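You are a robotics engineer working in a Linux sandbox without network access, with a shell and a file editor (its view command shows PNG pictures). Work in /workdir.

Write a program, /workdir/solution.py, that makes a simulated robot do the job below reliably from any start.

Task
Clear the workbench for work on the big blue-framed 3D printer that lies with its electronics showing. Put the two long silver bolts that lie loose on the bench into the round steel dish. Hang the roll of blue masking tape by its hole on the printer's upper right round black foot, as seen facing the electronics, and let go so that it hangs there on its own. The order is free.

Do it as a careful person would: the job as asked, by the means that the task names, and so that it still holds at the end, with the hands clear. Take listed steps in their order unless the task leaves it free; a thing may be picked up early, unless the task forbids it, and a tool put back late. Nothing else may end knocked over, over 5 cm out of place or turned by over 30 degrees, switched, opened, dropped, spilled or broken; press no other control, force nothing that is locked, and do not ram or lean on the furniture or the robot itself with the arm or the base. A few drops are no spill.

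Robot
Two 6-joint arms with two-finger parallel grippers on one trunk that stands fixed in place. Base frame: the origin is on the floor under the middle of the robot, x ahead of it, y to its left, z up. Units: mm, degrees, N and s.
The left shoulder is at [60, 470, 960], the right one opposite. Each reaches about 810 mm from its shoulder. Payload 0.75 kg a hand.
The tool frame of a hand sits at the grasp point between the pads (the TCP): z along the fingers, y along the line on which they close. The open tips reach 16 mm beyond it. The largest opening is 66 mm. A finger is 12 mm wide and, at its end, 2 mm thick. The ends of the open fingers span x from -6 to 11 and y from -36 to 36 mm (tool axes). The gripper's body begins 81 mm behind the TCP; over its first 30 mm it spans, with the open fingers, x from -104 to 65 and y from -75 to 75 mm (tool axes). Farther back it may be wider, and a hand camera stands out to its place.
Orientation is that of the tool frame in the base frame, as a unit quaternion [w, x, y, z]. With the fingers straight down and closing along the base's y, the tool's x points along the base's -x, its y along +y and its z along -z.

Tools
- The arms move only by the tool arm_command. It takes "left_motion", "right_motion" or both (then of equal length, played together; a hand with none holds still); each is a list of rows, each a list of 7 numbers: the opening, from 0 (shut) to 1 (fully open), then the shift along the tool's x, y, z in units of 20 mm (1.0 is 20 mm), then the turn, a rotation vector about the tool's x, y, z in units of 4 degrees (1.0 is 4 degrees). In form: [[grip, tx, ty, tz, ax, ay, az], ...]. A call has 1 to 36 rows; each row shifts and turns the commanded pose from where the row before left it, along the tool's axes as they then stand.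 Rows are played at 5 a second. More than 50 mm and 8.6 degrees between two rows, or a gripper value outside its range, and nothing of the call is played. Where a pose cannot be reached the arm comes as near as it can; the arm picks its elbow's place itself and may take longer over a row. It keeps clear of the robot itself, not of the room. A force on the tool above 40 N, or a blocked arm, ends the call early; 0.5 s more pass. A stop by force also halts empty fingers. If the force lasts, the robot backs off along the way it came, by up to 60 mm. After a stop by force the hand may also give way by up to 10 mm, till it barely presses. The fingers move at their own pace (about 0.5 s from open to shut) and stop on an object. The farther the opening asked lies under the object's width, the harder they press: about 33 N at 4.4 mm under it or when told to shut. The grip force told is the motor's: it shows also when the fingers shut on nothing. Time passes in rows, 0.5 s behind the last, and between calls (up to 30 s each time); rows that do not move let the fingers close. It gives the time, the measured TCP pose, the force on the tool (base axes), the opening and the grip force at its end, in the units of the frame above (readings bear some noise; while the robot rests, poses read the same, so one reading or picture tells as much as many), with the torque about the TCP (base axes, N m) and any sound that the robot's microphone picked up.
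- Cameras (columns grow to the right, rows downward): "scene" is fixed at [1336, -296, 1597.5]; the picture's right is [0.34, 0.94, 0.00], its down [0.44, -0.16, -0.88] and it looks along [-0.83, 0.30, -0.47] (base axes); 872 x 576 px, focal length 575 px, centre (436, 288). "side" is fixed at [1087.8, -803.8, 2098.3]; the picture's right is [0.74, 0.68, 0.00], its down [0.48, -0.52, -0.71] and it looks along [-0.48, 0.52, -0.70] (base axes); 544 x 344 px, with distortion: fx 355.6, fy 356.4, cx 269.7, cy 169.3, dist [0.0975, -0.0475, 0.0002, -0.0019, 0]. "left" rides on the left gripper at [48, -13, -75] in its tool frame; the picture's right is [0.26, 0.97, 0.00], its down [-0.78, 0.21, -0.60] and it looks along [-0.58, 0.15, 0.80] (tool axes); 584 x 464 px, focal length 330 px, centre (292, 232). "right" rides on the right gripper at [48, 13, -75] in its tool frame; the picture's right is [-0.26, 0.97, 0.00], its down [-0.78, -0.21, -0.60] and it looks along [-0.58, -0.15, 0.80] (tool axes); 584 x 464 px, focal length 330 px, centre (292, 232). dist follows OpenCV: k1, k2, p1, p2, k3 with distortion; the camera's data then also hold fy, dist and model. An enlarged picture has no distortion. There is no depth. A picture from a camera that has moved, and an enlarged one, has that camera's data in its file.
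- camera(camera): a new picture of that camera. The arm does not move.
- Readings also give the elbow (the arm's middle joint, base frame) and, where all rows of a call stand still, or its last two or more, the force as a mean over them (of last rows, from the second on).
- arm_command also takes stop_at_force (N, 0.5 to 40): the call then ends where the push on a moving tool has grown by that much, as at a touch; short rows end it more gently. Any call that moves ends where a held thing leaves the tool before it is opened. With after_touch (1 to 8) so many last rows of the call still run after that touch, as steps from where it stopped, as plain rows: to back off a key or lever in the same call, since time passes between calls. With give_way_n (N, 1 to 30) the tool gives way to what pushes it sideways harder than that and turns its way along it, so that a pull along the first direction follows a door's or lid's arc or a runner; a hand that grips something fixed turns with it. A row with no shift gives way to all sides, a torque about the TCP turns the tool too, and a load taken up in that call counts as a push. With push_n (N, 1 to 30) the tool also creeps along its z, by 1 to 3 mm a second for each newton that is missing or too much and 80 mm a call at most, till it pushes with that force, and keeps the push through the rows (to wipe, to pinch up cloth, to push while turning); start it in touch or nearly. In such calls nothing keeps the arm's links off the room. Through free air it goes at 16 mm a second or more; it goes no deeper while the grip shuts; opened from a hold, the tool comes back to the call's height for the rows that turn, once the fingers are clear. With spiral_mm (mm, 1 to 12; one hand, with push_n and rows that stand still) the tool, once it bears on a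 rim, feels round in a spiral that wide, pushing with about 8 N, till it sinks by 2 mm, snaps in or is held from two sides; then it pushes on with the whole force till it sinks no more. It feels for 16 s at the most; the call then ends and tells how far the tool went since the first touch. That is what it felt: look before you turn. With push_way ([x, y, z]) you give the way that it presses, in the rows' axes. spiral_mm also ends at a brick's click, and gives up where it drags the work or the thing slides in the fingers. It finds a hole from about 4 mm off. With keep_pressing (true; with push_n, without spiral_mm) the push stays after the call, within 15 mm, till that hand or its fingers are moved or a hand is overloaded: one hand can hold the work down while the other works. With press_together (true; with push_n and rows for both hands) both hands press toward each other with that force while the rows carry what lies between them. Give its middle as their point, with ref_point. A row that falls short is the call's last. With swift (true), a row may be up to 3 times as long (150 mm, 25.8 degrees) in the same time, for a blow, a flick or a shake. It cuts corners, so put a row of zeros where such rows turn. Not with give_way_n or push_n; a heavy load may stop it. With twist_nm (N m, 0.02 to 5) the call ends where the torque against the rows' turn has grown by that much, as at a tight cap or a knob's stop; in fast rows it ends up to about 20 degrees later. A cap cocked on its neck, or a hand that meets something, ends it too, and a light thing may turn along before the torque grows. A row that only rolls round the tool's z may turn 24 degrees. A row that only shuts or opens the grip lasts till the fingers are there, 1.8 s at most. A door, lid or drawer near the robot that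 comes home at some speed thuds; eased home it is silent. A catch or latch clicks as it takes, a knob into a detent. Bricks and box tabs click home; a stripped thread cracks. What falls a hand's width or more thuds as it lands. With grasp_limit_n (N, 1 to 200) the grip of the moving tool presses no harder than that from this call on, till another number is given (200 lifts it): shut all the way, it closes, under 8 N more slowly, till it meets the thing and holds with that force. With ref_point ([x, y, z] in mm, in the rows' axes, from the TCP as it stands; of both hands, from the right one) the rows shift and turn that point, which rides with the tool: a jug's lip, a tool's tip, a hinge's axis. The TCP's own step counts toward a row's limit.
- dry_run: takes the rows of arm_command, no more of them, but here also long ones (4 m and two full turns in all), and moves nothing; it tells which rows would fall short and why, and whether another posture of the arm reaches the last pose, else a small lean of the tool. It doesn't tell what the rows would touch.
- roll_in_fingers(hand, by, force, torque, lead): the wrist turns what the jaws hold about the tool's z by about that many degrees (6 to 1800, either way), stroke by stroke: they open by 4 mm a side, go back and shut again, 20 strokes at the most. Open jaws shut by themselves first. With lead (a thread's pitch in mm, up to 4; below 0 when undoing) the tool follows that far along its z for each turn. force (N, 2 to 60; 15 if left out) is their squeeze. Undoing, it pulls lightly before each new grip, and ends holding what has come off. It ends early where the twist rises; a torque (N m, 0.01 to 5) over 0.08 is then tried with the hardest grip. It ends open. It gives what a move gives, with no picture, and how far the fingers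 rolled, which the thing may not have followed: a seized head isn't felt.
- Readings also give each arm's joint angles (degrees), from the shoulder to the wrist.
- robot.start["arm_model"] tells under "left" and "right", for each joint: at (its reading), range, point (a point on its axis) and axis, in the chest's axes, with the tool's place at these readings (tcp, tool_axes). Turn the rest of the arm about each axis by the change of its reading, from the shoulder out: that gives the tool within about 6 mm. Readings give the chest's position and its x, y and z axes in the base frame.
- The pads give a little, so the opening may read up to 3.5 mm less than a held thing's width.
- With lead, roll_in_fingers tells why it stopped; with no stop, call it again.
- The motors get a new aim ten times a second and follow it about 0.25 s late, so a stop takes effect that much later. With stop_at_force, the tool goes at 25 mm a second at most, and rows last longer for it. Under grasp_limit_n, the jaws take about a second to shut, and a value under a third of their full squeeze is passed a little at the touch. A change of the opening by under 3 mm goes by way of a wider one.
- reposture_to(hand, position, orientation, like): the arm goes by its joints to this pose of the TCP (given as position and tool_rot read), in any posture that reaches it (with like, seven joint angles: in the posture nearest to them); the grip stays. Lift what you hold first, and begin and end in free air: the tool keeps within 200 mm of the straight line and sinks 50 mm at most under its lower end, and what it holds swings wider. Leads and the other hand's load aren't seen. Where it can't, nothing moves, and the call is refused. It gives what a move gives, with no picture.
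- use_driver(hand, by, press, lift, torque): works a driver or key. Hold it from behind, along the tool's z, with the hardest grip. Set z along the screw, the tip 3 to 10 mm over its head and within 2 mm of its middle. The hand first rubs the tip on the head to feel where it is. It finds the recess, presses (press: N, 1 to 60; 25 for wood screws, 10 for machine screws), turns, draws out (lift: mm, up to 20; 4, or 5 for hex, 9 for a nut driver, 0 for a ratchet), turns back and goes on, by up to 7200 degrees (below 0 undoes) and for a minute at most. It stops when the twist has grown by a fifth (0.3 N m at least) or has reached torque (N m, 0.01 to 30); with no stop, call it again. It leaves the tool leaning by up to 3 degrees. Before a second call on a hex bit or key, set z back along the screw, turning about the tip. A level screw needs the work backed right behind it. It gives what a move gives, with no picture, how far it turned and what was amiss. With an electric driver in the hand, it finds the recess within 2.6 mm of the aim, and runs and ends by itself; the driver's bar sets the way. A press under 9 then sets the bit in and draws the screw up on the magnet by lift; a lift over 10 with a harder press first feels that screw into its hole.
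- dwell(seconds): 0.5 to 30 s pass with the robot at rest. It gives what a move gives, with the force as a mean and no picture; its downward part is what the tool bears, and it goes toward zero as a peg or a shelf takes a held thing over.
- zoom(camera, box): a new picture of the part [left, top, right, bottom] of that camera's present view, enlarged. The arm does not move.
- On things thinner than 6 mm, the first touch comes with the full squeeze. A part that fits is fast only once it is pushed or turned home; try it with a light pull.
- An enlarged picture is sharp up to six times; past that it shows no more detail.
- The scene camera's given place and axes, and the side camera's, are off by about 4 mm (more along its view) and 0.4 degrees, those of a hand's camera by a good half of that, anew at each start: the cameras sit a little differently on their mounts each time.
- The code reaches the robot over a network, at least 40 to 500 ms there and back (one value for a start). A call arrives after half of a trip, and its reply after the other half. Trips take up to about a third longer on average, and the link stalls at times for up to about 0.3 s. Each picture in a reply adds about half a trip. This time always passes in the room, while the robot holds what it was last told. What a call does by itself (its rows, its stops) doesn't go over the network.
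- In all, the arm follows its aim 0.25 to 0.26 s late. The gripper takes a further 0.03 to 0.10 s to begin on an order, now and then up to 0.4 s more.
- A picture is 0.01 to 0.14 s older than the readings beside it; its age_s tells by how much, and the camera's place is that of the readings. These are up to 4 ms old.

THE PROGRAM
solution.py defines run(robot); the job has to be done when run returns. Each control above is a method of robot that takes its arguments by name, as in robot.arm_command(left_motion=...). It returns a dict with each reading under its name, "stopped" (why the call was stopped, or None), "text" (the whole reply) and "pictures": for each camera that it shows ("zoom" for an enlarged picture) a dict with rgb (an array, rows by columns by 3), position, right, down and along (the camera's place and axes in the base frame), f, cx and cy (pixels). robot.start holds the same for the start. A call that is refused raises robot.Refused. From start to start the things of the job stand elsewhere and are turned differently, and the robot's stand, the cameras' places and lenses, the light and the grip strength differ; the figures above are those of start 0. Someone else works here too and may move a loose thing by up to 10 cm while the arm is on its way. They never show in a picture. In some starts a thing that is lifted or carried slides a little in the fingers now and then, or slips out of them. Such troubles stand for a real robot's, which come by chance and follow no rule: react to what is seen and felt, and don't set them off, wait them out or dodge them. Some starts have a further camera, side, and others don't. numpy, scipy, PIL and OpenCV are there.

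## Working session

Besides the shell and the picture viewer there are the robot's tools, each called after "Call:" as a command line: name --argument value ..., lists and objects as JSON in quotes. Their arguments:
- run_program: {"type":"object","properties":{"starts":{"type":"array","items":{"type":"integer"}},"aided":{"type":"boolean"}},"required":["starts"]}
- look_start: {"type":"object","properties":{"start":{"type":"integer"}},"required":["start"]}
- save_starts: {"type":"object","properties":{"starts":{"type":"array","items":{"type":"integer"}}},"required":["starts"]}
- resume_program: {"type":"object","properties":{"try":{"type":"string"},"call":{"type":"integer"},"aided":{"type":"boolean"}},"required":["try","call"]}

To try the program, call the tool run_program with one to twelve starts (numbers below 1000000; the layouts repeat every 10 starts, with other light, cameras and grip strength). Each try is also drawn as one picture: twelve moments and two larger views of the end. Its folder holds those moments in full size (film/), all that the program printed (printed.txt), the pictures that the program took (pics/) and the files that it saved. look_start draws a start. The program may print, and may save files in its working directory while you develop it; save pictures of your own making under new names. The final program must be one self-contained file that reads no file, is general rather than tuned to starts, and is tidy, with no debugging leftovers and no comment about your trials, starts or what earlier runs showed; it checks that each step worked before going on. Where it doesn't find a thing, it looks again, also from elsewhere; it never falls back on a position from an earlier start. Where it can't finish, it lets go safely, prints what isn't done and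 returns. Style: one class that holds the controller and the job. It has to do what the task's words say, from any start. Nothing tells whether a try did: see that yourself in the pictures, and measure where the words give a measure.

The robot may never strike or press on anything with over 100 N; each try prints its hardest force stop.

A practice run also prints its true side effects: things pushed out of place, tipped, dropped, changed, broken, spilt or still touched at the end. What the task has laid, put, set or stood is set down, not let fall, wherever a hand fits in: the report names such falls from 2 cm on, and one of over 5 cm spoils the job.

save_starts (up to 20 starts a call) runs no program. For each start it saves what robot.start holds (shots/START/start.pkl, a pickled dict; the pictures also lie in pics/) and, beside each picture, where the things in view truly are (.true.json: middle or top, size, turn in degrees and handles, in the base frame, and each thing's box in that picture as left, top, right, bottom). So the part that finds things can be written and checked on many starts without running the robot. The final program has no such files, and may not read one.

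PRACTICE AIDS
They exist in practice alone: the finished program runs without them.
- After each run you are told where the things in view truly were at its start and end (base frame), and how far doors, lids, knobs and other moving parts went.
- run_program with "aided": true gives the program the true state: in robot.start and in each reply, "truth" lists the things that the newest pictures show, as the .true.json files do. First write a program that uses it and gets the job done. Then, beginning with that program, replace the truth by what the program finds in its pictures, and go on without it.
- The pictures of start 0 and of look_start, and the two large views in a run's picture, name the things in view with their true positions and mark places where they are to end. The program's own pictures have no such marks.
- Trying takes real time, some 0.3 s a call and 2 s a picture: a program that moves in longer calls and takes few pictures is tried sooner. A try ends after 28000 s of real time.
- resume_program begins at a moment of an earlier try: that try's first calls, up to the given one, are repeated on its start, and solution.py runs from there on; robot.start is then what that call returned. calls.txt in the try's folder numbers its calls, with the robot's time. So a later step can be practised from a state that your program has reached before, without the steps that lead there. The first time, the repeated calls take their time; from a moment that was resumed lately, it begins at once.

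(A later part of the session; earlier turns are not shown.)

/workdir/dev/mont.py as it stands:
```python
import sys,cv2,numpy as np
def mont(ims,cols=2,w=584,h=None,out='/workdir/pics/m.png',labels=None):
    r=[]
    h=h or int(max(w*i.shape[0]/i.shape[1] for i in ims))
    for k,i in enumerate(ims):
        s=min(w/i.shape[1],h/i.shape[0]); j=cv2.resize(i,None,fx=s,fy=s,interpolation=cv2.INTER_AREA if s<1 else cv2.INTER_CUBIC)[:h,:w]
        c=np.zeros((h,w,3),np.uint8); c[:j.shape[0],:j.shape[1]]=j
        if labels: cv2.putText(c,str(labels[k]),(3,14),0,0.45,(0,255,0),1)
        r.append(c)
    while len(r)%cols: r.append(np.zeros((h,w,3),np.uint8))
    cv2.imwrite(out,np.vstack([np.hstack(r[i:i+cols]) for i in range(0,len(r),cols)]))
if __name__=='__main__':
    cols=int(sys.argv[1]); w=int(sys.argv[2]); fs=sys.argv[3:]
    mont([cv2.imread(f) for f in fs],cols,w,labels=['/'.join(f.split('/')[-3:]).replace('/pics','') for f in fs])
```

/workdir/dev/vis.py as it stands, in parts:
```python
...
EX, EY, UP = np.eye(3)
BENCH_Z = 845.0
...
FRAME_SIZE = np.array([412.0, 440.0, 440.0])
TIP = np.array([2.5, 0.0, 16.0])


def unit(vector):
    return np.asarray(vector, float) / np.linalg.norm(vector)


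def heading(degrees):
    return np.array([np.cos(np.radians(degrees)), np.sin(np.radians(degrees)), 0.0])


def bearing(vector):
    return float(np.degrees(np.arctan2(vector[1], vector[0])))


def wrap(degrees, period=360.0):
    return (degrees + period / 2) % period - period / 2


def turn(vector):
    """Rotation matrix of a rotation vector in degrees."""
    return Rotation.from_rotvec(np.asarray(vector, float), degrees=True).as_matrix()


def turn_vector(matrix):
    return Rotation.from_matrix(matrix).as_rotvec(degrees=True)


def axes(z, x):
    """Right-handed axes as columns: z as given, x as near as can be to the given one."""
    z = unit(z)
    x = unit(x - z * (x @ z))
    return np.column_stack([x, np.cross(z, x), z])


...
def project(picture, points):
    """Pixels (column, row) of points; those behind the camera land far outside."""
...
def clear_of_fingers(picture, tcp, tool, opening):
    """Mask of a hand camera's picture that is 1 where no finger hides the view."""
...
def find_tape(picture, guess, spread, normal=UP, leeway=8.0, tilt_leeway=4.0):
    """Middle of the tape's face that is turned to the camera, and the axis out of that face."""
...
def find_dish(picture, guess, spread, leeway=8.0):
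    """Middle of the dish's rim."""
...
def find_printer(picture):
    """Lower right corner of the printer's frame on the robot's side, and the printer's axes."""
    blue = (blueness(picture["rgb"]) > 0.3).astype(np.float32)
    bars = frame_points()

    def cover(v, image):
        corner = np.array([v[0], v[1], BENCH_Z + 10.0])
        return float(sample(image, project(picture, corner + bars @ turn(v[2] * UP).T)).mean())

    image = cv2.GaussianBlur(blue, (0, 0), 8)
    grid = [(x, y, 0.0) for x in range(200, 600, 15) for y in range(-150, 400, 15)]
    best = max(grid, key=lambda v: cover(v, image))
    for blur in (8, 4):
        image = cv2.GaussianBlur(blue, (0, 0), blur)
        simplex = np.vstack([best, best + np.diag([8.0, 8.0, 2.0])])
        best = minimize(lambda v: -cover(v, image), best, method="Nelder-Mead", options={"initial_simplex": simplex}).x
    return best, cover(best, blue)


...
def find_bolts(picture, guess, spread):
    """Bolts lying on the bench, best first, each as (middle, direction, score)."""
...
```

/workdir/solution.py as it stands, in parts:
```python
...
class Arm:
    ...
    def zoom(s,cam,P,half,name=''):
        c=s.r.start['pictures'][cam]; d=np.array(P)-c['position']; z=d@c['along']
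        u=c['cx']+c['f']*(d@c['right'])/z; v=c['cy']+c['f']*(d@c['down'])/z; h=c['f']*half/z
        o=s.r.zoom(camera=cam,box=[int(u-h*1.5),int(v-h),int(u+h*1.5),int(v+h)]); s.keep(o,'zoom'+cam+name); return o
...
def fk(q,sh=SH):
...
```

```bash
cd /workdir; cat > dev/ctl.py <<'E'


def leaning(azimuth, lean, flipped=False):
    """Tool axes that lean from straight down toward an azimuth, closing across it. The hand
    camera is on the under side, or on the upper side when flipped."""
    way = heading(azimuth)
    return axes(np.sin(np.radians(lean)) * way - np.cos(np.radians(lean)) * UP, way if flipped else -way)


def hand_points(opening):
    """Points on the outside of the gripper, in tool axes: the fingers', then the body's."""
    fingers = [[2.5 + sx * (6 + 0.3 * d), sy * (opening / 2 + 2 + 0.38 * d), 16 - d]
               for d in (0, 10, 20, 30, 45, 65) for sx in (-1, 0, 1) for sy in (-1, 1)]
    body = [[x, y, -81] for x in (-35, 20) for y in (-75, -40, 0, 40, 75)]
    body += [[x, y, z] for x, z in ((-100, -91), (-104, -115), (-70, -100)) for y in (-24, 0, 24)]
    body += [[55, 13, -66], [65, 13, -81], [0, 0, -140], [0, 0, -200]]
    return np.array(fingers, float), np.array(body, float)


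def gap_to_drum(points, centre, radius, top):
    """Distance of each point from an upright cylinder that stands on the bench."""
    out, above = np.linalg.norm((points - centre)[:, :2], axis=1) - radius, points[:, 2] - top
    return np.where((out > 0) & (above > 0), np.hypot(out, above), np.maximum(out, above))


def gap_to_rod(points, middle, way, half):
    """Distance of each point from a line piece."""
    along = np.clip((points - middle) @ way, -half, half)
    return np.linalg.norm(points - middle - np.outer(along, way), axis=1)


class Job:
    """Drives the right arm and does the job with it."""

    def __init__(self, robot):
        self.robot = robot
        start = robot.start
        model = start["arm_model"]["right"]
        points = np.array(model["point"])
        self.shoulder = start["chest position"] + points[1]
        upper = points[3] - points[1]
        self.upper_arm = np.linalg.norm(upper)
        self.forearm = np.linalg.norm(points[5] - points[3])
        self.hand_length = np.linalg.norm(model["tcp"] - points[5])
        self.crook = np.degrees(np.arctan2(upper @ heading(model["at"][0]), upper[2])) - model["at"][1]
        self.limits = np.delete(np.array(model["range"], float), 2, 0)
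        self.fixed_cameras = [name for name in ("scene", "side") if name in start["pictures"]]
        self.read(start)
        self.home = self.tcp.copy(), self.tool.copy()
        self.aim = self.home
        self.grip = FULL_OPENING
        self.dish = self.tape = self.printer = None
        self.laid = []

    # Arm

    def read(self, reply):
        w, x, y, z = reply["right_tool_rot"]
        self.tcp = np.array(reply["right_position"], float)
        self.tool = Rotation.from_quat([x, y, z, w]).as_matrix()
        self.opening = reply["right_grip_width"]

    def pose_of(self, joints):
        """TCP and tool axes at six joint angles."""
        base, shoulder, elbow, roll, pitch, twist = joints
        upper = turn(base * UP) @ turn((shoulder + self.crook) * EY)
        fore = turn(base * UP) @ turn((shoulder + elbow) * EY)
        tool = fore @ turn(roll * UP) @ turn(pitch * EY) @ turn(twist * UP)
        return self.shoulder + self.upper_arm * upper[:, 2] + self.forearm * fore[:, 2] + self.hand_length * tool[:, 2], tool

    def joints_for(self, tcp, tool):
        """Joint angles for a pose, elbow up, and how many mm the arm could stretch farther."""
        wrist = tcp - self.hand_length * tool[:, 2] - self.shoulder
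        a, b = self.upper_arm, self.forearm
        spare = a + b - np.linalg.norm(wrist)
        span = a + b - max(spare, 0.01)
        base = bearing(wrist)
        rise = np.degrees(np.arctan2(np.hypot(*wrist[:2]), wrist[2]) - np.arccos((a * a + span * span - b * b) / (2 * a * span)))
        bend = 180 - np.degrees(np.arccos((a * a + b * b - span * span) / (2 * a * b)))
        rest = (turn(base * UP) @ turn((rise + bend) * EY)).T @ tool
        roll, twist = bearing(rest[:, 2]), bearing([-rest[2, 0], rest[2, 1]])
        pitch = np.degrees(np.arccos(np.clip(rest[2, 2], -1, 1)))
        return np.array([base, rise - self.crook, bend + self.crook, roll, pitch, twist]), spare

    def ease(self, tcp, tool):
        """How far a pose is from the arm's limits, in mm of stretch or degrees; below 0 it is past one."""
        joints, spare = self.joints_for(tcp, tool)
        return min(spare, (joints - self.limits[:, 0]).min(), (self.limits[:, 1] - joints).min(), joints[4] - 10)

    def play(self, poses, **options):
        """Leads the aim through the poses, one a row. Tells whether the arm went all the way."""
        for first in range(0, len(poses), MAX_ROWS):
            rows = []
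            for tcp, tool in poses[first:first + MAX_ROWS]:
                shift, swing = self.aim[1].T @ (tcp - self.aim[0]), turn_vector(self.aim[1].T @ tool)
                rows.append([self.grip / FULL_OPENING, *(shift / 20).tolist(), *(swing / 4).tolist()])
                self.aim = tcp, tool
            reply = self.robot.arm_command(right_motion=rows, **options)
            self.read(reply)
            note('   play', len(rows), options, 'p', self.tcp, 'lag', self.tcp - self.aim[0], turn_vector(self.tool @ self.aim[1].T), 'F', reply['right_wrist_force'], 'w', self.opening, reply['right_grip_force'], 'q', np.delete(reply['right_joint angles'], 2), reply['stopped'] or '', 't', reply['t'])  #dbg
            if reply["stopped"] or "push_n" in options:
                self.aim = self.tcp, self.tool
            if reply["stopped"]:
                return False
        return True

    def glide(self, tcp, tool=None, pace=25.0, **options):
        """Moves the aim in a straight line, pace mm a row at most."""
        start, turned = self.aim
        swing = np.zeros(3) if tool is None else turn_vector(tool @ turned.T)
        count = int(max(np.linalg.norm(tcp - start) / pace, np.linalg.norm(swing) / min(7.0, pace / 3))) + 1
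        poses = [(start + (tcp - start) * t, turn(swing * t) @ turned) for t in np.arange(1, count + 1) / count]
        return self.play(poses + poses[-1:], **options)

    def swing(self, *stations, pace=30.0):
        """Moves the aim through the stations (TCP, tool axes), evenly in the joints between them."""
        poses, before = [], self.joints_for(*self.aim)[0]
        for station in stations:
            after = self.joints_for(*station)[0]
            fine = [self.pose_of(before + (after - before) * t) for t in np.linspace(0, 1, 21)]
            count = int(20 * max(max(np.linalg.norm(b[0] - a[0]) / pace, np.linalg.norm(turn_vector(b[1] @ a[1].T)) / 7.0)
                                 for a, b in zip(fine, fine[1:]))) + 1
            poses += [self.pose_of(before + (after - before) * t) for t in np.arange(1, count + 1) / count]
            before = after
        return self.play(poses + poses[-1:])

    def bring(self, tcp, tool=None, within=2.0, tries=3, **options):
        """Brings the hand itself to a pose, leading the aim past it by as much as the arm lags."""
        for _ in range(tries):
            lead = None if tool is None else tool @ self.tool.T @ self.aim[1]
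            if not self.glide(self.aim[0] + tcp - self.tcp, lead, **options):
                return False
            if np.linalg.norm(tcp - self.tcp) <= within:
                break
        return True

    def set_grip(self, opening, rows=3, **options):
        self.grip = opening
        self.play([self.aim] * rows, **options)

    # Cameras

    def hand_picture(self, zoom_on=None, half=None):
        """A picture of the hand camera, or the part of it round a point, with the fingers masked."""
        picture = self.robot.camera(camera="right")["pictures"]["right"]
        if zoom_on is not None:
            picture = self.enlarged("right", picture, zoom_on, half)
        return dict(picture, clear=clear_of_fingers(picture, self.tcp, self.tool, self.opening))

    def enlarged(self, camera, view, centre, half):
        """The part of a camera's view that holds a box of that half size round a point."""
        corners = centre + np.array([[x, y, z] for x in (-1, 1) for y in (-1, 1) for z in (-1, 1)]) * half
        pixels = project(view, corners)
        size = np.array(view["rgb"].shape[1::-1])
        low, high = np.clip(pixels.min(0), 0, size - 40), np.clip(pixels.max(0), 40, size)
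        box = [int(v) for v in (*low, *np.maximum(high, low + 40))]
        return self.robot.zoom(camera=camera, box=box)["pictures"]["zoom"]

    def fixed_picture(self, camera, centre, half):
        picture = self.enlarged(camera, self.robot.start["pictures"][camera], centre, half)
        return dict(picture, clear=np.ones(picture["rgb"].shape[:2], np.float32))
E
cat > dev/rec.py <<'E'


import pickle
np.set_printoptions(precision=1, suppress=True, linewidth=250)
LOG = open('log.txt', 'w')
TAG = ['']
def note(*a):
    print(*[round(float(x), 2) if isinstance(x, (float, np.floating)) else x for x in a], file=LOG, flush=True)
class Recorder:
    def __init__(s, robot):
        s.r = robot; s.start = robot.start; s.Refused = robot.Refused; s.n = 0; s.last = robot.start; s.job = None
    def __getattr__(s, name):
        def call(**kw):
            o = getattr(s.r, name)(**kw); s.n += 1
            if 'right_position' in o: s.last = o
            for line in o['text'].split('\n'):
                if any(k in line for k in ('sound', 'heard', 'short', 'left the', 'slip')): note('   TEXT', line)
            if name in ('camera', 'zoom'):
                import inspect
                who = [f.function for f in inspect.stack()[1:6] if f.function not in ('hand_picture', 'enlarged', 'fixed_picture', '<listcomp>', '<genexpr>')][0]
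                pic = list(o['pictures'].values())[0]
                pic = dict(pic, rgb=cv2.imencode('.png', pic['rgb'])[1])
                T = [t for t in o.get('truth', []) if t['name'] in ('40 mm M5 bolt', 'masking tape', 'bolt dish', 'rubber foot') or 'M5' in t['name']]
                pickle.dump(dict(pic=pic, cam=kw['camera'], zoom=name == 'zoom', truth=T, p=s.last['right_position'], q=s.last['right_tool_rot'], w=s.last['right_grip_width']), open(f'{s.n:03d}_{kw["camera"]}{"Z" if name == "zoom" else ""}_{who}.pkl', 'wb'))
                note(' pic', s.n, kw['camera'], name, who, *[f"{t['name'][-4:]}{[int(v) for v in t['centre']]}/{t['yaw']:.0f}/{t['tilt']}" for t in T if t['name'] in ('40 mm M5 bolt', 'masking tape', 'bolt dish')])
            return o
        return call
E
python3 - <<'E'
import re
s=open('/workdir/dev/vis.py').read()
s=s.replace('TIP = np.array([2.5, 0.0, 16.0])','TIP = np.array([2.5, 0.0, 16.0])\nFULL_OPENING, MAX_ROWS = 66.0, 36\nFOOT_FROM_CORNER = np.array([-69.0, 18.0, 426.0])')
s=s.replace("lambda v: -cover(v, image), best","lambda v: 0.002 * v[2] ** 2 - cover(v, image), best")
open('/workdir/dev/vis.py','w').write(s)
E
cat > dev/try1.py <<'E'

def run(robot):
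    robot = Recorder(robot); j = Job(robot)
    note('fk check', j.pose_of(np.delete(robot.start['right_joint angles'], 2))[0] - j.tcp, j.joints_for(j.tcp, j.tool), turn_vector(j.pose_of(np.delete(robot.start['right_joint angles'], 2))[1] @ j.tool.T))
    sc = dict(robot.start['pictures']['scene']); sc['clear'] = np.ones(sc['rgb'].shape[:2], np.float32)
    pr = find_printer(sc)[0]; F = np.array([pr[0], pr[1], 855]) + FOOT_FROM_CORNER
    tape = find_tape(sc, np.array([560, -220, 870.]), (220, 350), leeway=1, tilt_leeway=.5)[0]
    dish = find_dish(sc, np.array([560, -220, 887.]), (220, 350), leeway=1)[0]
    c = np.array([490, -290, 848.4]); bolts = find_bolts(j.fixed_picture('scene', c, np.array([170, 220, 5])), c, (160, 220))
    note('F', F, 'tape', tape, 'dish', dish, 'bolts', bolts)
    m, way = bolts[0][:2]
    rad = bearing(m - j.shoulder); az = rad + wrap(bearing(way) - rad, 180); R = leaning(az, 15); j.grip = 24
    tip = lambda m, R, h: np.array([m[0], m[1], BENCH_Z + h + 1.5]) - R @ TIP
    j.swing((tip(m, R, 100), R))
    for h in (30, 12):
        b = find_bolts(j.hand_picture(), m, (110, 110)); note('bolts', b)
        m, way = min(b, key=lambda x: np.linalg.norm(x[0] - m))[:2]; az = az + wrap(bearing(way) - az, 180); R = leaning(az, 15)
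        j.bring(tip(m, R, h), R)
    note('bolts', find_bolts(j.hand_picture(), m, (60, 60)))
    j.play([j.aim] * 8, push_n=3); note(robot.last['text'][-300:])
    j.hand_picture()
    j.set_grip(0, 4); j.hand_picture(); j.glide(j.aim[0] + 90 * UP); j.hand_picture()
    az = bearing(dish - j.shoulder); R = leaning(az, 25)
    j.swing((dish + 70 * UP + 15 * heading(az), R)); d = find_dish(j.hand_picture(), dish, (100, 100)); note('dish', d); dish = d[0]
    R = turn(-az * UP * 0.8) @ R; m = dish - 36 * EY
    j.bring(tip(m, R, 55), R); note('dish', find_dish(j.hand_picture(), dish, (30, 30)))
    j.bring(tip(m, R, 22), R, pace=10); j.hand_picture(); j.set_grip(12); j.hand_picture(); j.glide(j.aim[0] + 100 * UP - 20 * EX); j.hand_picture()
    az = bearing(tape - j.shoulder) + 20; R = leaning(az, 40, True); j.grip = 40
    grasp = lambda t, R, h: t - 47 * R[:, 1] - R @ TIP + (h - 17) * UP
    j.swing((np.array([450, -250, 1050.]), leaning(az + 90, 10)), (grasp(tape, R, 110) - 25 * heading(az), R))
    for h in (50, 32, 0):
        t = find_tape(j.hand_picture(), tape, (100, 100)); note('tape', t, t[1] * 57.3); tape = t[0]
        j.bring(grasp(tape, R, h), R, pace=15)
    t = find_tape(j.hand_picture(), tape, (20, 20)); note('tape', t, t[1] * 57.3)
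    j.set_grip(0, 4)
    def held():
        g = j.tcp + j.tool @ np.array([13.4, 47, 3.0]); n = j.tool @ np.array([np.sin(np.radians(40)), 0, -np.cos(np.radians(40))])
        t = find_tape(j.hand_picture(), g, (16, 16), n, 6, 10); note('held', t and (j.tool.T @ (t[0] - j.tcp), j.tool.T @ t[1] * 57.3, t[2]))
    held(); j.glide(j.aim[0] + 60 * UP - 25 * heading(az), pace=12); held()
    al = np.radians(40); phi = -20 if F[1] < 165 else -3
    Q = turn(phi * EX); R = Q @ axes([np.cos(al), np.sin(al), 0], np.array([-np.sin(al), np.cos(al), 0]))
    p = F + [-12.5, 0, -12] + Q @ np.array([0, -10, -47.])
    j.swing((np.array([430, F[1] - 260, 1080]), turn(-45 * EX) @ R), (p + [-20, -200, -30], turn(-20 * EX) @ R), (p + [-90, -60, 0], R)); held()
    j.hand_picture(F, 60)
    j.bring(p + [-80, -10, 0], R); held(); j.hand_picture(F, 40)
    j.bring(p + [-45, -10, 0], R); held(); j.hand_picture(F, 40)
E
cat dev/vis.py dev/ctl.py dev/rec.py dev/try1.py > solution.py
cat > dev/t6.py <<'E'
import sys,pickle; sys.path.insert(0,'/workdir')
import os; os.chdir('/tmp')
from solution import *
class R: start=pickle.load(open('/workdir/shots/0/start.pkl','rb'))
j=Job(R); q=np.delete(R.start['right_joint angles'],2); print(j.pose_of(q),j.tcp,j.tool,j.joints_for(j.tcp,j.tool),j.crook)
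q=np.array([30,20,50,-60,40,150.]); print(j.joints_for(*j.pose_of(q)))
sys.path.insert(0,'/workdir/dev'); import kin; print(kin.fk(q)[:2],j.pose_of(q))
E
python3 dev/t6.py
```

```text
(array([ 300.3, -469.8, 1158.8]), array([[-1., -0., -0.],
       [-0.,  1.,  0.],
       [ 0.,  0., -1.]])) [ 300.5 -469.7 1158.5] [[-1.  0. -0.]
 [-0.  1.  0.]
 [ 0.  0. -1.]] (array([  0. , -19.3,  90.7,   0.1, 108.9,   0. ]), np.float64(140.0251128478081)) 11.22585474476351
(array([ 30.,  20.,  50., -60.,  40., 150.]), np.float64(34.34902897244581))
(array([ 640.5, -263.2, 1316.2]), array([[ 0.1,  0. ,  1. ],
       [ 1. , -0.1, -0.1],
       [ 0.1,  1. , -0. ]])) (array([ 640.5, -263.3, 1316.2]), array([[ 0.1,  0. ,  1. ],
       [ 1. , -0.1, -0.1],
       [ 0.1,  1. , -0. ]]))
```

Call:
run_program --starts '[1]' --aided true

```text
start 1: the program ran to its end; ended at 82 s after 60 calls; force stops 0; side effects: kept drawer3 masking tape is still touched; picture: runs/006_start1/film.png
truly, at the start (base frame, mm): 40 mm M5 bolt middle [456.0, -329.0, 849.0], turned 104.0 degrees; bolt dish middle [610.0, -230.0, 866.0], turned -90.0 degrees; 40 mm M5 bolt middle [443.0, -224.0, 849.0], turned -67.0 degrees; masking tape middle [570.0, -50.0, 857.0], turned -90.0 degrees; belt end middle [519.0, 626.0, 1266.0], turned to 0.0 degrees (shut 0.0, open 85.0); rubber foot middle [288.0, 558.0, 1281.0], turned -90.0 degrees; jumper bag middle [393.0, 733.0, 848.0], turned -90.0 degrees; belt end middle [519.0, 635.0, 909.0], turned to 0.0 degrees (shut 0.0, open 85.0); precision screwdriver middle [471.0, 685.0, 853.0], turned -39.0 degrees; hex driver middle [527.0, 742.0, 856.0], turned 10.0 degrees; rubber foot middle [288.0, 558.0, 868.0], turned -90.0 degrees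; stepper driver middle [334.0, 396.0, 1139.0], turned -90.0 degrees; hex driver middle [652.0, 775.0, 855.0], turned -4.0 degrees; 3D printer middle [531.0, 350.0, 1066.0], turned -90.0 degrees
truly, at the end (base frame, mm): 40 mm M5 bolt middle [456.0, -329.0, 849.0], turned 104.0 degrees; bolt dish middle [609.0, -235.0, 866.0], turned -95.0 degrees; 40 mm M5 bolt middle [593.0, -267.0, 862.0], turned 167.0 degrees; masking tape middle [207.0, 150.0, 1273.0], turned -87.0 degrees; rubber foot middle [288.0, 141.0, 1281.0], turned -90.0 degrees; upper right motor pulley middle [327.0, 189.0, 1296.0], turned to -0.0 degrees (shut 0.0, open 360.0); printer power switch middle [334.0, 228.0, 1307.0], turned to -11.0 degrees (shut -11.0, open 11.0); supply screw guard middle [334.0, 284.0, 1114.0], turned -90.0 degrees; belt end middle [519.0, 626.0, 1266.0], turned to 0.0 degrees (shut 0.0, open 85.0); rubber foot middle [288.0, 558.0, 1281.0], turned -90.0 degrees; stepper driver middle [334.0, 396.0, 1139.0], turned -90.0 degrees; jumper bag middle [393.0, 733.0, 848.0], turned -90.0 degrees; wireless antenna middle [323.0, 343.0, 1028.0], turned to 0.0 degrees (shut 0.0, open 90.0); belt end middle [519.0, 72.0, 1267.0], turned to -0.0 degrees (shut 0.0, open 85.0); belt end middle [519.0, 635.0, 909.0], turned to 0.0 degrees (shut 0.0, open 85.0); precision screwdriver middle [471.0, 685.0, 853.0], turned -39.0 degrees
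truly, parts that move: belt end turns from 0 (shut) to 85 (open) degrees: 0 at the start, 0 to 0 on the way, 0 at the end; belt end turns from 0 (shut) to 85 (open) degrees: 0 at the start, 0 to 0 on the way, 0 at the end; belt end turns from 0 (shut) to 85 (open) degrees: -0 at the start, -0 to -0 on the way, -0 at the end; belt end turns from 0 (shut) to 85 (open) degrees: 0 at the start, 0 to 0 on the way, 0 at the end; tweezers leg turns from 0 (shut) to 4 (open) degrees: -0 at the start, -0 to -0 on the way, -0 at the end; printer power switch turns from -11 (shut) to 11 (open) degrees: -11 at the start, -11 to -11 on the way, -11 at the end; belt end turns from 0 (shut) to 85 (open) degrees: -0 at the start, -0 to -0 on the way, -0 at the end; wireless antenna turns from 0 (shut) to 90 (open) degrees: 0 at the start, 0 to 0 on the way, 0 at the end
```

```bash
cd /workdir/runs/006_start1; cat > /workdir/dev/lg.sh <<'E'
#!/bin/bash
sed -e 's/array//g; s/np.float64//g; s/\([0-9]\.[0-9][0-9]\)[0-9]*/\1/g; s/  */ /g; s/\[ /[/g; s/ \]/]/g' "$1"
E
chmod +x /workdir/dev/lg.sh; /workdir/dev/lg.sh log.txt | sed 's/ q \[.*\]//' | cut -c1-190; cd pics; python3 /workdir/dev/mont.py 5 350 $(ls *_right.png *_zoom.png | sort | tail -n +4)
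```

```text
fk check [-0.2 0.2 0.] (([-0.2, -19.2, 90.7, 0.2, 108.8, 0.2]), (139.97)) [-0. 0.1 0.2]
 pic 1 scene zoom run bolt[456, -329, 849]/104/0 dish[610, -230, 866]/-90/0 bolt[443, -224, 849]/-67/0 tape[570, -50, 857]/-90/0
F [279.7 153.4 1281.] tape [560.5 -40.4 870.] dish [603.2 -221.9 888.1] bolts [(([436.1, -214.7, 848.4]), ([-0.4, 0.9, -0.]), 0.62, 0.70, 0.22), (([448.9, -318.9, 848.4]), ([-0.3, 1. , -0.])
 play 19 {} p [435.6 -219.5 961.] lag [-1.2 -3.2 -1.6] [-1. 0.3 -0.3] F [-12.9, -7.1, -1.1] w 23.4 0.0 t 6.5
 pic 3 right camera run bolt[456, -329, 849]/104/0 dish[610, -230, 866]/-90/0 bolt[443, -224, 849]/-67/0 tape[570, -50, 857]/-90/0
bolts [(([432.8, -215.1, 848.4]), ([-0.3, 0.9, 0.]), 0.68, 0.21, 0.59)]
 play 4 {} p [437.2 -215.4 895.4] lag [2.7 -1.9 1.2] [-0.6 -0.5 0.1] F [2.0, 1.0, 5.2] w 23.4 0.1 t 8.8
 play 2 {} p [434.1 -215.9 892.7] lag [3.4 -1. 1.3] [-0.2 -0.7 0.2] F [2.5, 1.0, 4.8] w 23.4 0.1 t 9.9
 pic 6 right camera run bolt[456, -329, 849]/104/0 dish[610, -230, 866]/-90/0 bolt[443, -224, 849]/-67/0 tape[570, -50, 857]/-90/0
bolts [(([438.7, -220.4, 848.4]), ([-0.3, 1. , -0.]), 0.67, 0.12, 0.64)]
 play 2 {} p [437.7 -221.6 875.3] lag [1.9 -0.6 2.] [-0.3 -0.4 0.3] F [1.5, 1.8, 6.4] w 23.4 0.1 t 11.8
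 pic 8 right camera run bolt[456, -329, 849]/104/0 dish[610, -230, 866]/-90/0 bolt[443, -224, 849]/-67/0 tape[570, -50, 857]/-90/0
bolts [(([440.3, -219.6, 848.4]), ([-0.3, 1. , -0.]), 0.64, 0.13, 0.61)]
 play 8 {'push_n': 3} p [438.8 -221. 867.3] lag [3. -0. -6.] [-0.2 -0.6 -0.2] F [4.4, -0.4, 13.5] w 24.3 1.1 t 14.7
h: 24.3
right_grip_force: 1.1
right_joint angles: [26.9, 24.8, 0.0, 94.6, 17.2, 59.1, -88.3]
right_elbow: [221.1, -391.1, 1208.0]
right joints allow a turn about the tool's z of: [260.0, -80.0]
chest position: [-0.3, -0.1, 960.1]
chest axes: [[1.0, 0.0, 0.00], [0.0, 1.0, 0.0], [-0.00, 0.0, 1.0]]
 pic 10 right camera run bolt[456, -329, 849]/104/0 dish[610, -230, 866]/-90/0 bolt[443, -224, 849]/-67/0 tape[570, -50, 857]/-90/0
 play 4 {} p [437. -221.3 867.] lag [-1.8 -0.3 -0.3] [-0.1 0.3 -0.] F [-4.4, -4.9, 8.4] w 5.7 22.8 t 16.7
 pic 12 right camera run bolt[456, -329, 849]/104/0 dish[610, -230, 866]/-90/0 bolt[439, -226, 849]/-66/27 tape[570, -50, 857]/-90/0
 play 5 {} p [434.6 -221.8 934.6] lag [-4.2 -0.8 -22.7] [-1.3 2.5 0.1] F [-0.2, 0.5, -9.0] w 5.6 22.9 t 18.7
 pic 14 right camera run bolt[456, -329, 849]/104/0 dish[610, -230, 866]/-90/0 bolt[438, -227, 917]/-67/29 tape[570, -50, 857]/-90/0
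 play 13 {} p [611. -212.2 948.2] lag [-5.9 3.5 -9.9] [-0.4 1.1 0.5] F [-18.5, -8.0, -2.1] w 5.3 22.6 t 22.3
 pic 16 right camera run bolt[456, -329, 849]/104/0 dish[610, -230, 866]/-90/0 bolt[610, -207, 935]/-148/28 tape[570, -50, 857]/-90/0
dish (([599.5, -231.6, 885.8]), np.float32(0.98), 0.45)
 play 4 {} p [598. -269. 899.6] lag [-2.9 2.4 -27.4] [-1.2 2.6 0.4] F [20.4, 7.7, -1.0] w 5.3 23.1 t 24.2
 play 2 {} p [595.4 -268.4 917.3] lag [-2.5 2. -27.1] [-1.1 2.5 0.2] F [18.3, 8.7, -1.9] w 5.3 23.2 t 25.3
 pic 19 right camera run bolt[456, -329, 849]/104/0 dish[610, -230, 866]/-90/0 bolt[595, -261, 906]/-167/30 tape[570, -50, 857]/-90/0
dish (([605. , -236. , 887.3]), np.float32(0.98), 0.17)
 play 5 {} p [595.3 -267.8 904.8] lag [-2.2 2.2 -6.4] [-0.2 0.8 0.2] F [1.6, 0.9, 5.0] w 5.3 22.7 t 27.4
 play 4 {} p [594.5 -267.1 885.6] lag [-2.7 3.1 -4.9] [-0.1 0.2 0.2] F [-9.8, -4.3, 2.2] w 5.3 23.1 t 28.9
 pic 22 right camera run bolt[456, -329, 849]/104/0 dish[609, -230, 866]/-89/0 bolt[594, -259, 874]/-167/30 tape[570, -50, 857]/-90/0
 play 3 {} p [593.5 -267.5 881.9] lag [-3.7 2.7 -8.6] [-0.2 0.8 0.2] F [-13.5, -6.6, 0.6] w 12.3 0.0 t 30.7
 pic 24 right camera run bolt[456, -329, 849]/104/0 dish[609, -230, 866]/-89/0 bolt[596, -263, 862]/172/120 tape[570, -50, 857]/-90/0
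 play 6 {} p [575.3 -271.1 959.9] lag [-1.9 -0.9 -30.6] [-1.3 2.7 -0.1] F [0.4, -1.3, -8.9] w 12.3 0.1 t 33.0
 pic 26 right camera run bolt[456, -329, 849]/104/0 dish[609, -235, 866]/-95/0 bolt[593, -267, 862]/167/120 tape[570, -50, 857]/-90/0
 play 36 {} p [475. -179. 1010.5] lag [-0.3 0.4 -4.2] [-0.5 0.5 0.4] F [-2.0, -3.4, 3.7] w 40.4 0.0 t 41.2
 play 28 {} p [499.5 -49.3 969.1] lag [-1.8 0.5 -4.5] [-0.7 0.3 0.3] F [2.6, 0.7, 5.9] w 40.4 0.1 t 47.5
 pic 29 right camera run bolt[456, -329, 849]/104/0 dish[609, -235, 866]/-95/0 bolt[593, -267, 862]/167/120 tape[570, -50, 857]/-90/0
tape (([565.9, -55.8, 866.4]), ([0.1, -0.1, 1.]), 0.58) [5.2 -3.4 57.]
 play 6 {} p [515.6 -42.2 906.5] lag [-5.2 1.7 -8.] [-0.6 0.7 0.3] F [-5.6, -4.2, 3.0] w 40.4 0.1 t 49.7
 play 2 {} p [518.8 -44.6 907.3] lag [-5.4 0.6 -10.8] [-0.4 1.1 0.1] F [-15.7, -10.7, 0.6] w 40.4 0.1 t 50.9
 play 2 {} p [521.1 -45.8 908.7] lag [-3.3 -1.8 -12.1] [-0.9 0.9 -0.] F [-14.5, -10.8, -1.0] w 40.4 0.0 t 52.0
 pic 33 right camera run bolt[456, -329, 849]/104/0 dish[609, -235, 866]/-95/0 bolt[593, -267, 862]/167/120 tape[570, -50, 857]/-90/0
tape (([572.7, -59.8, 868.2]), ([0.1, -0.1, 1.]), 0.62) [5.1 -3.7 57.]
 play 3 {} p [523.5 -44.1 897.6] lag [-5.5 1.5 -8.4] [-0.6 0.8 0.6] F [-6.8, -4.6, 4.0] w 40.4 0.0 t 53.6
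 play 2 {} p [526.3 -45.8 895.5] lag [-4.9 3.1 -6.8] [-0.6 0.5 0.7] F [-2.0, -0.9, 4.3] w 40.4 0.1 t 54.7
 play 2 {} p [527.1 -47.2 894.4] lag [-3.6 3.2 -6.2] [-0.6 0.2 0.7] F [-3.3, -1.1, 2.2] w 40.4 0.0 t 55.8
 pic 37 right camera run bolt[456, -329, 849]/104/0 dish[609, -235, 866]/-95/0 bolt[593, -267, 862]/167/120 tape[570, -50, 857]/-90/0
tape (([574.4, -60.7, 868.7]), ([0.1, -0.1, 1.]), 0.56) [4.9 -3.7 57.]
 play 4 {} p [527.7 -47.6 868.6] lag [-3.3 3.9 0.] [-0.1 -0.1 0.6] F [0.9, 1.8, 7.7] w 40.4 0.6 t 57.7
 play 2 {} p [529.2 -48.3 866.5] lag [-1.6 3.8 4.2] [0.2 -0.8 0.6] F [-10.9, -6.7, 7.2] w 40.5 1.1 t 58.8
 play 2 {} p [529.4 -48.4 866.3] lag [0.4 3.7 8.2] [0.5 -1.5 0.5] F [2.6, 0.2, 10.1] w 41.0 0.4 t 59.9
 pic 41 right camera run bolt[456, -329, 849]/104/0 dish[609, -235, 866]/-95/0 bolt[593, -267, 862]/167/120 tape[570, -50, 858]/-90/0
tape (([577.4, -63. , 869.7]), ([0.1, -0.1, 1.]), 0.28) [3.6 -3.1 57.1]
 play 4 {} p [530.5 -49.3 866.1] lag [1.5 2.8 8.] [0.9 -0.9 -0.5] F [-9.2, -6.0, 9.0] w 19.9 23.3 t 62.0
 pic 43 right camera held bolt[456, -329, 849]/104/0 dish[609, -235, 866]/-95/0 bolt[593, -267, 862]/167/120 tape[563, -60, 858]/-104/0
held (([2.2, 45.3, -2.5]), ([36.4, 5.5, -44.]), 0.35)
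 play 7 {} p [511.8 -71.9 887.1] lag [-5. 2. -31.] [-1.8 2. 0.3] F [15.8, 11.6, -5.0] w 19.2 22.8 t 64.4
 pic 45 right camera held bolt[456, -329, 849]/104/0 dish[609, -235, 866]/-95/0 bolt[593, -267, 862]/167/120 tape[546, -83, 880]/-103/2
held (([4. , 45. , -3.8]), ([35.2, 2.9, -45.1]), 0.28)
 play 35 {} p [176.1 70.5 1216.9] lag [-1.1 2.6 -11.4] [-1.6 0.4 0.2] F [3.0, -16.3, -8.4] w 18.8 23.0 t 72.5
 pic 47 right camera held bolt[456, -329, 849]/104/0 dish[609, -235, 866]/-95/0 bolt[593, -267, 862]/167/120 tape[160, 100, 1268]/-86/93
held (([5.3, 45.4, -4.9]), ([33.7, 1.1, -46.3]), 0.25)
 pic 48 right camera run bolt[456, -329, 849]/104/0 dish[609, -235, 866]/-95/0 bolt[593, -267, 862]/167/120 tape[160, 100, 1268]/-86/93
 pic 49 right zoom run bolt[456, -329, 849]/104/0 dish[609, -235, 866]/-95/0 bolt[593, -267, 862]/167/120 tape[160, 100, 1269]/-86/93
 play 4 {} p [184.4 119.6 1227.6] lag [-4. 4.2 -12.] [-1.3 0.3 0.5] F [2.0, -21.2, -11.1] w 18.8 23.0 t 75.0
 play 2 {} p [186.2 119.2 1227.3] lag [-5. 5.5 -13.] [-1.1 0.2 0.4] F [0.4, -4.1, -1.4] w 18.4 22.9 t 76.1
 pic 52 right camera held bolt[456, -329, 849]/104/0 dish[609, -235, 866]/-95/0 bolt[593, -267, 862]/167/120 tape[170, 146, 1279]/-87/94
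held (([5.1, 45.2, -4.5]), ([33.8, 0.9, -46.2]), 0.25)
 pic 53 right camera run bolt[456, -329, 849]/104/0 dish[609, -235, 866]/-95/0 bolt[593, -267, 862]/167/120 tape[170, 146, 1279]/-87/94
 pic 54 right zoom run bolt[456, -329, 849]/104/0 dish[609, -235, 866]/-95/0 bolt[593, -267, 862]/167/120 tape[170, 146, 1279]/-87/94
 play 3 {} p [222.4 118.8 1225.9] lag [-4.8 6.3 -15.3] [-1.3 0.4 0.1] F [-2.1, -6.2, -3.4] w 18.4 22.8 t 78.4
 play 2 {} p [222.4 119.8 1225.8] lag [-4.7 8.2 -17.8] [-1.5 0.3 -0.1] F [-1.2, 2.2, 0.7] w 18.4 23.7 t 79.5
 play 2 {} p [222.8 121.2 1221.8] lag [-4.1 11.4 -24.2] [-2.3 0.2 0.2] F [-1.4, 19.4, 7.0] w 18.4 23.4 t 80.6
 pic 58 right camera held bolt[456, -329, 849]/104/0 dish[609, -235, 866]/-95/0 bolt[593, -267, 862]/167/120 tape[207, 150, 1273]/-87/94
held (([5.4, 45.1, -4.7]), ([33.7, 0.7, -46.3]), 0.24)
 pic 59 right camera run bolt[456, -329, 849]/104/0 dish[609, -235, 866]/-95/0 bolt[593, -267, 862]/167/120 tape[207, 150, 1273]/-87/94
 pic 60 right zoom run bolt[456, -329, 849]/104/0 dish[609, -235, 866]/-95/0 bolt[593, -267, 862]/167/120 tape[207, 150, 1273]/-87/94
```

View /workdir/pics/m.png

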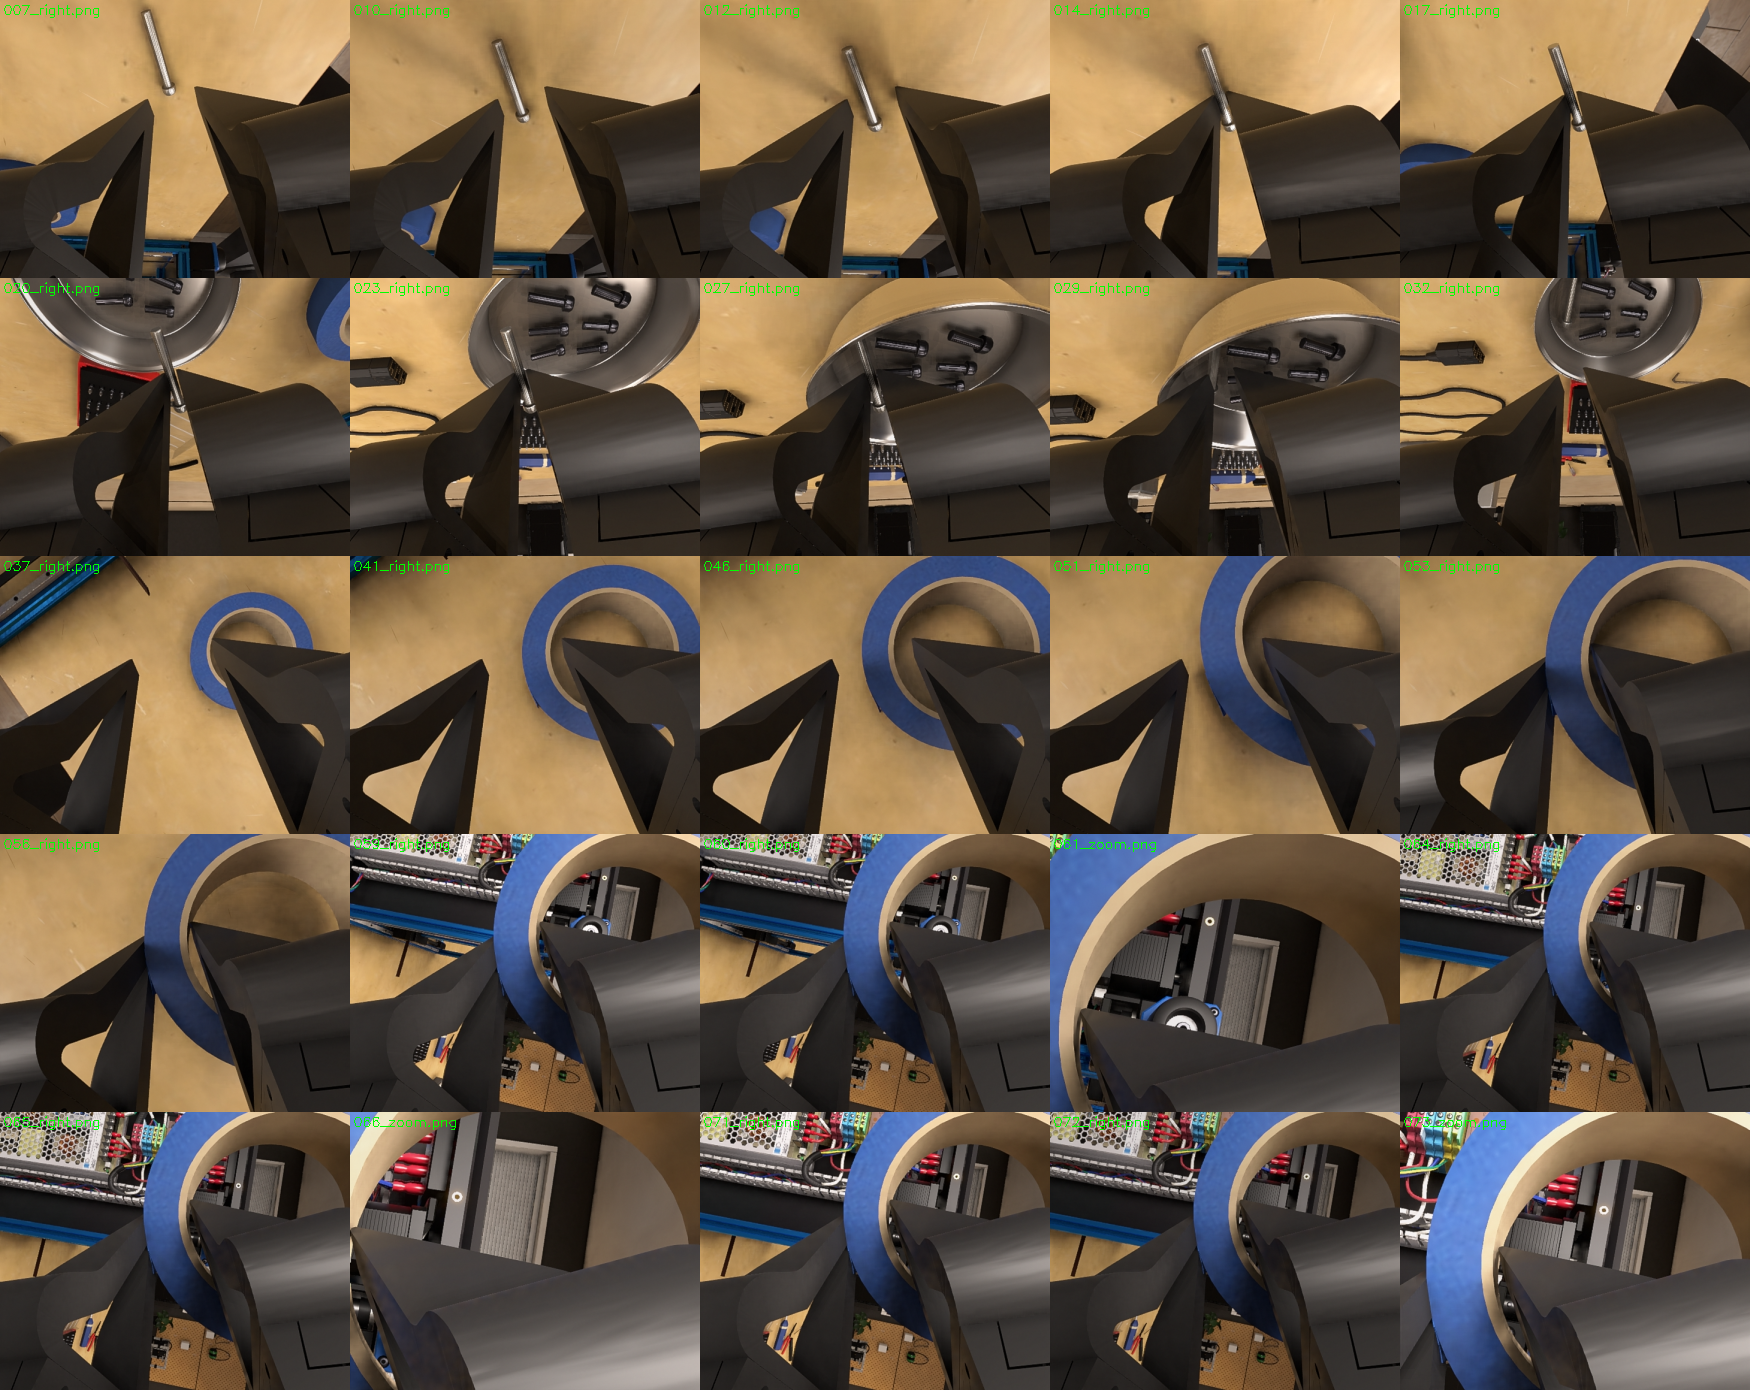

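```bash
cd /workdir; cat > dev/try2.py <<'E'

def run(robot):
    robot = Recorder(robot); j = Job(robot); rng = np.random.default_rng(1)
    tape = np.array([t for t in robot.start['truth'] if t['name'] == 'masking tape'][0]['centre']); F = tape + [-282, 191, 424]
    data = []
    def rec(tag):
        data.append(dict(tag=tag, aim=j.joints_for(*j.aim)[0], q=j.joints_for(j.tcp, j.tool)[0], qr=np.delete(robot.last['right_joint angles'], 2), F=robot.last['right_wrist_force'], T=robot.last['right_torque'], n=robot.n))
    def wiggle(tag, look=False):
        q0 = j.joints_for(*j.aim)[0]
        for s in (2.5, 2, 1.5, 1, 0, -1, -2.5, -2, -1.5, -1, 0, 1, 2.5):
            j.swing(j.pose_of(q0 + s)); rec(tag)
            if look and abs(s) == 2.5: j.hand_picture()
    j.swing((np.array([450, -300, 1000.]), leaning(20, 15))); wiggle('bolt')
    cam = np.array([48, 13, -75.]); ray = unit(np.array([-0.15, 0.0, 1.0]))
    def views(flip, n):
        out = []
        while len(out) < n:
            R = leaning(rng.uniform(50, 110) if flip else rng.uniform(-40, 120), rng.uniform(5, 45), flip) @ turn(rng.uniform(-15, 15) * EX)
            p = tape + 13 * UP - R @ ray * rng.uniform(230, 300) - R @ cam
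            pts = p + np.vstack(hand_points(66)) @ R.T
            if j.ease(p, R) > 8 and pts[:, 2].min() > 950 and pts[:, 1].max() < tape[1] + 90: out.append((p, R))
        return sorted(out, key=lambda v: j.joints_for(*v)[0][5])
    for v in views(False, 12):
        j.swing(v); rec('view'); j.hand_picture()
    j.swing((np.array([450, -300, 1050.]), leaning(130, 10)))
    for v in views(True, 8):
        j.swing(v); rec('view'); j.hand_picture()
    wiggle('tape', True)
    al = np.radians(40); phi = -20 if F[1] < 165 else -3
    Q = turn(phi * EX); R = Q @ axes([np.cos(al), np.sin(al), 0], np.array([-np.sin(al), np.cos(al), 0]))
    p = F + [-12.5, 0, -12] + Q @ np.array([0, -10, -47.])
    j.swing((np.array([430, F[1] - 260, 1080]), turn(-45 * EX) @ R), (p + [-20, -200, -30], turn(-20 * EX) @ R), (p + [-100, -40, 0], R))
    wiggle('hang')
    for d in ([-90, -40, 0], [-60, -30, 0], [-30, -20, 0]):
        j.glide(p + d, R); rec('foot'); j.hand_picture(F, 45)
    pickle.dump(data, open('data.pkl', 'wb'))
E
cat dev/vis.py dev/ctl.py dev/rec.py dev/try2.py > solution.py
```

```text
(no output)
```

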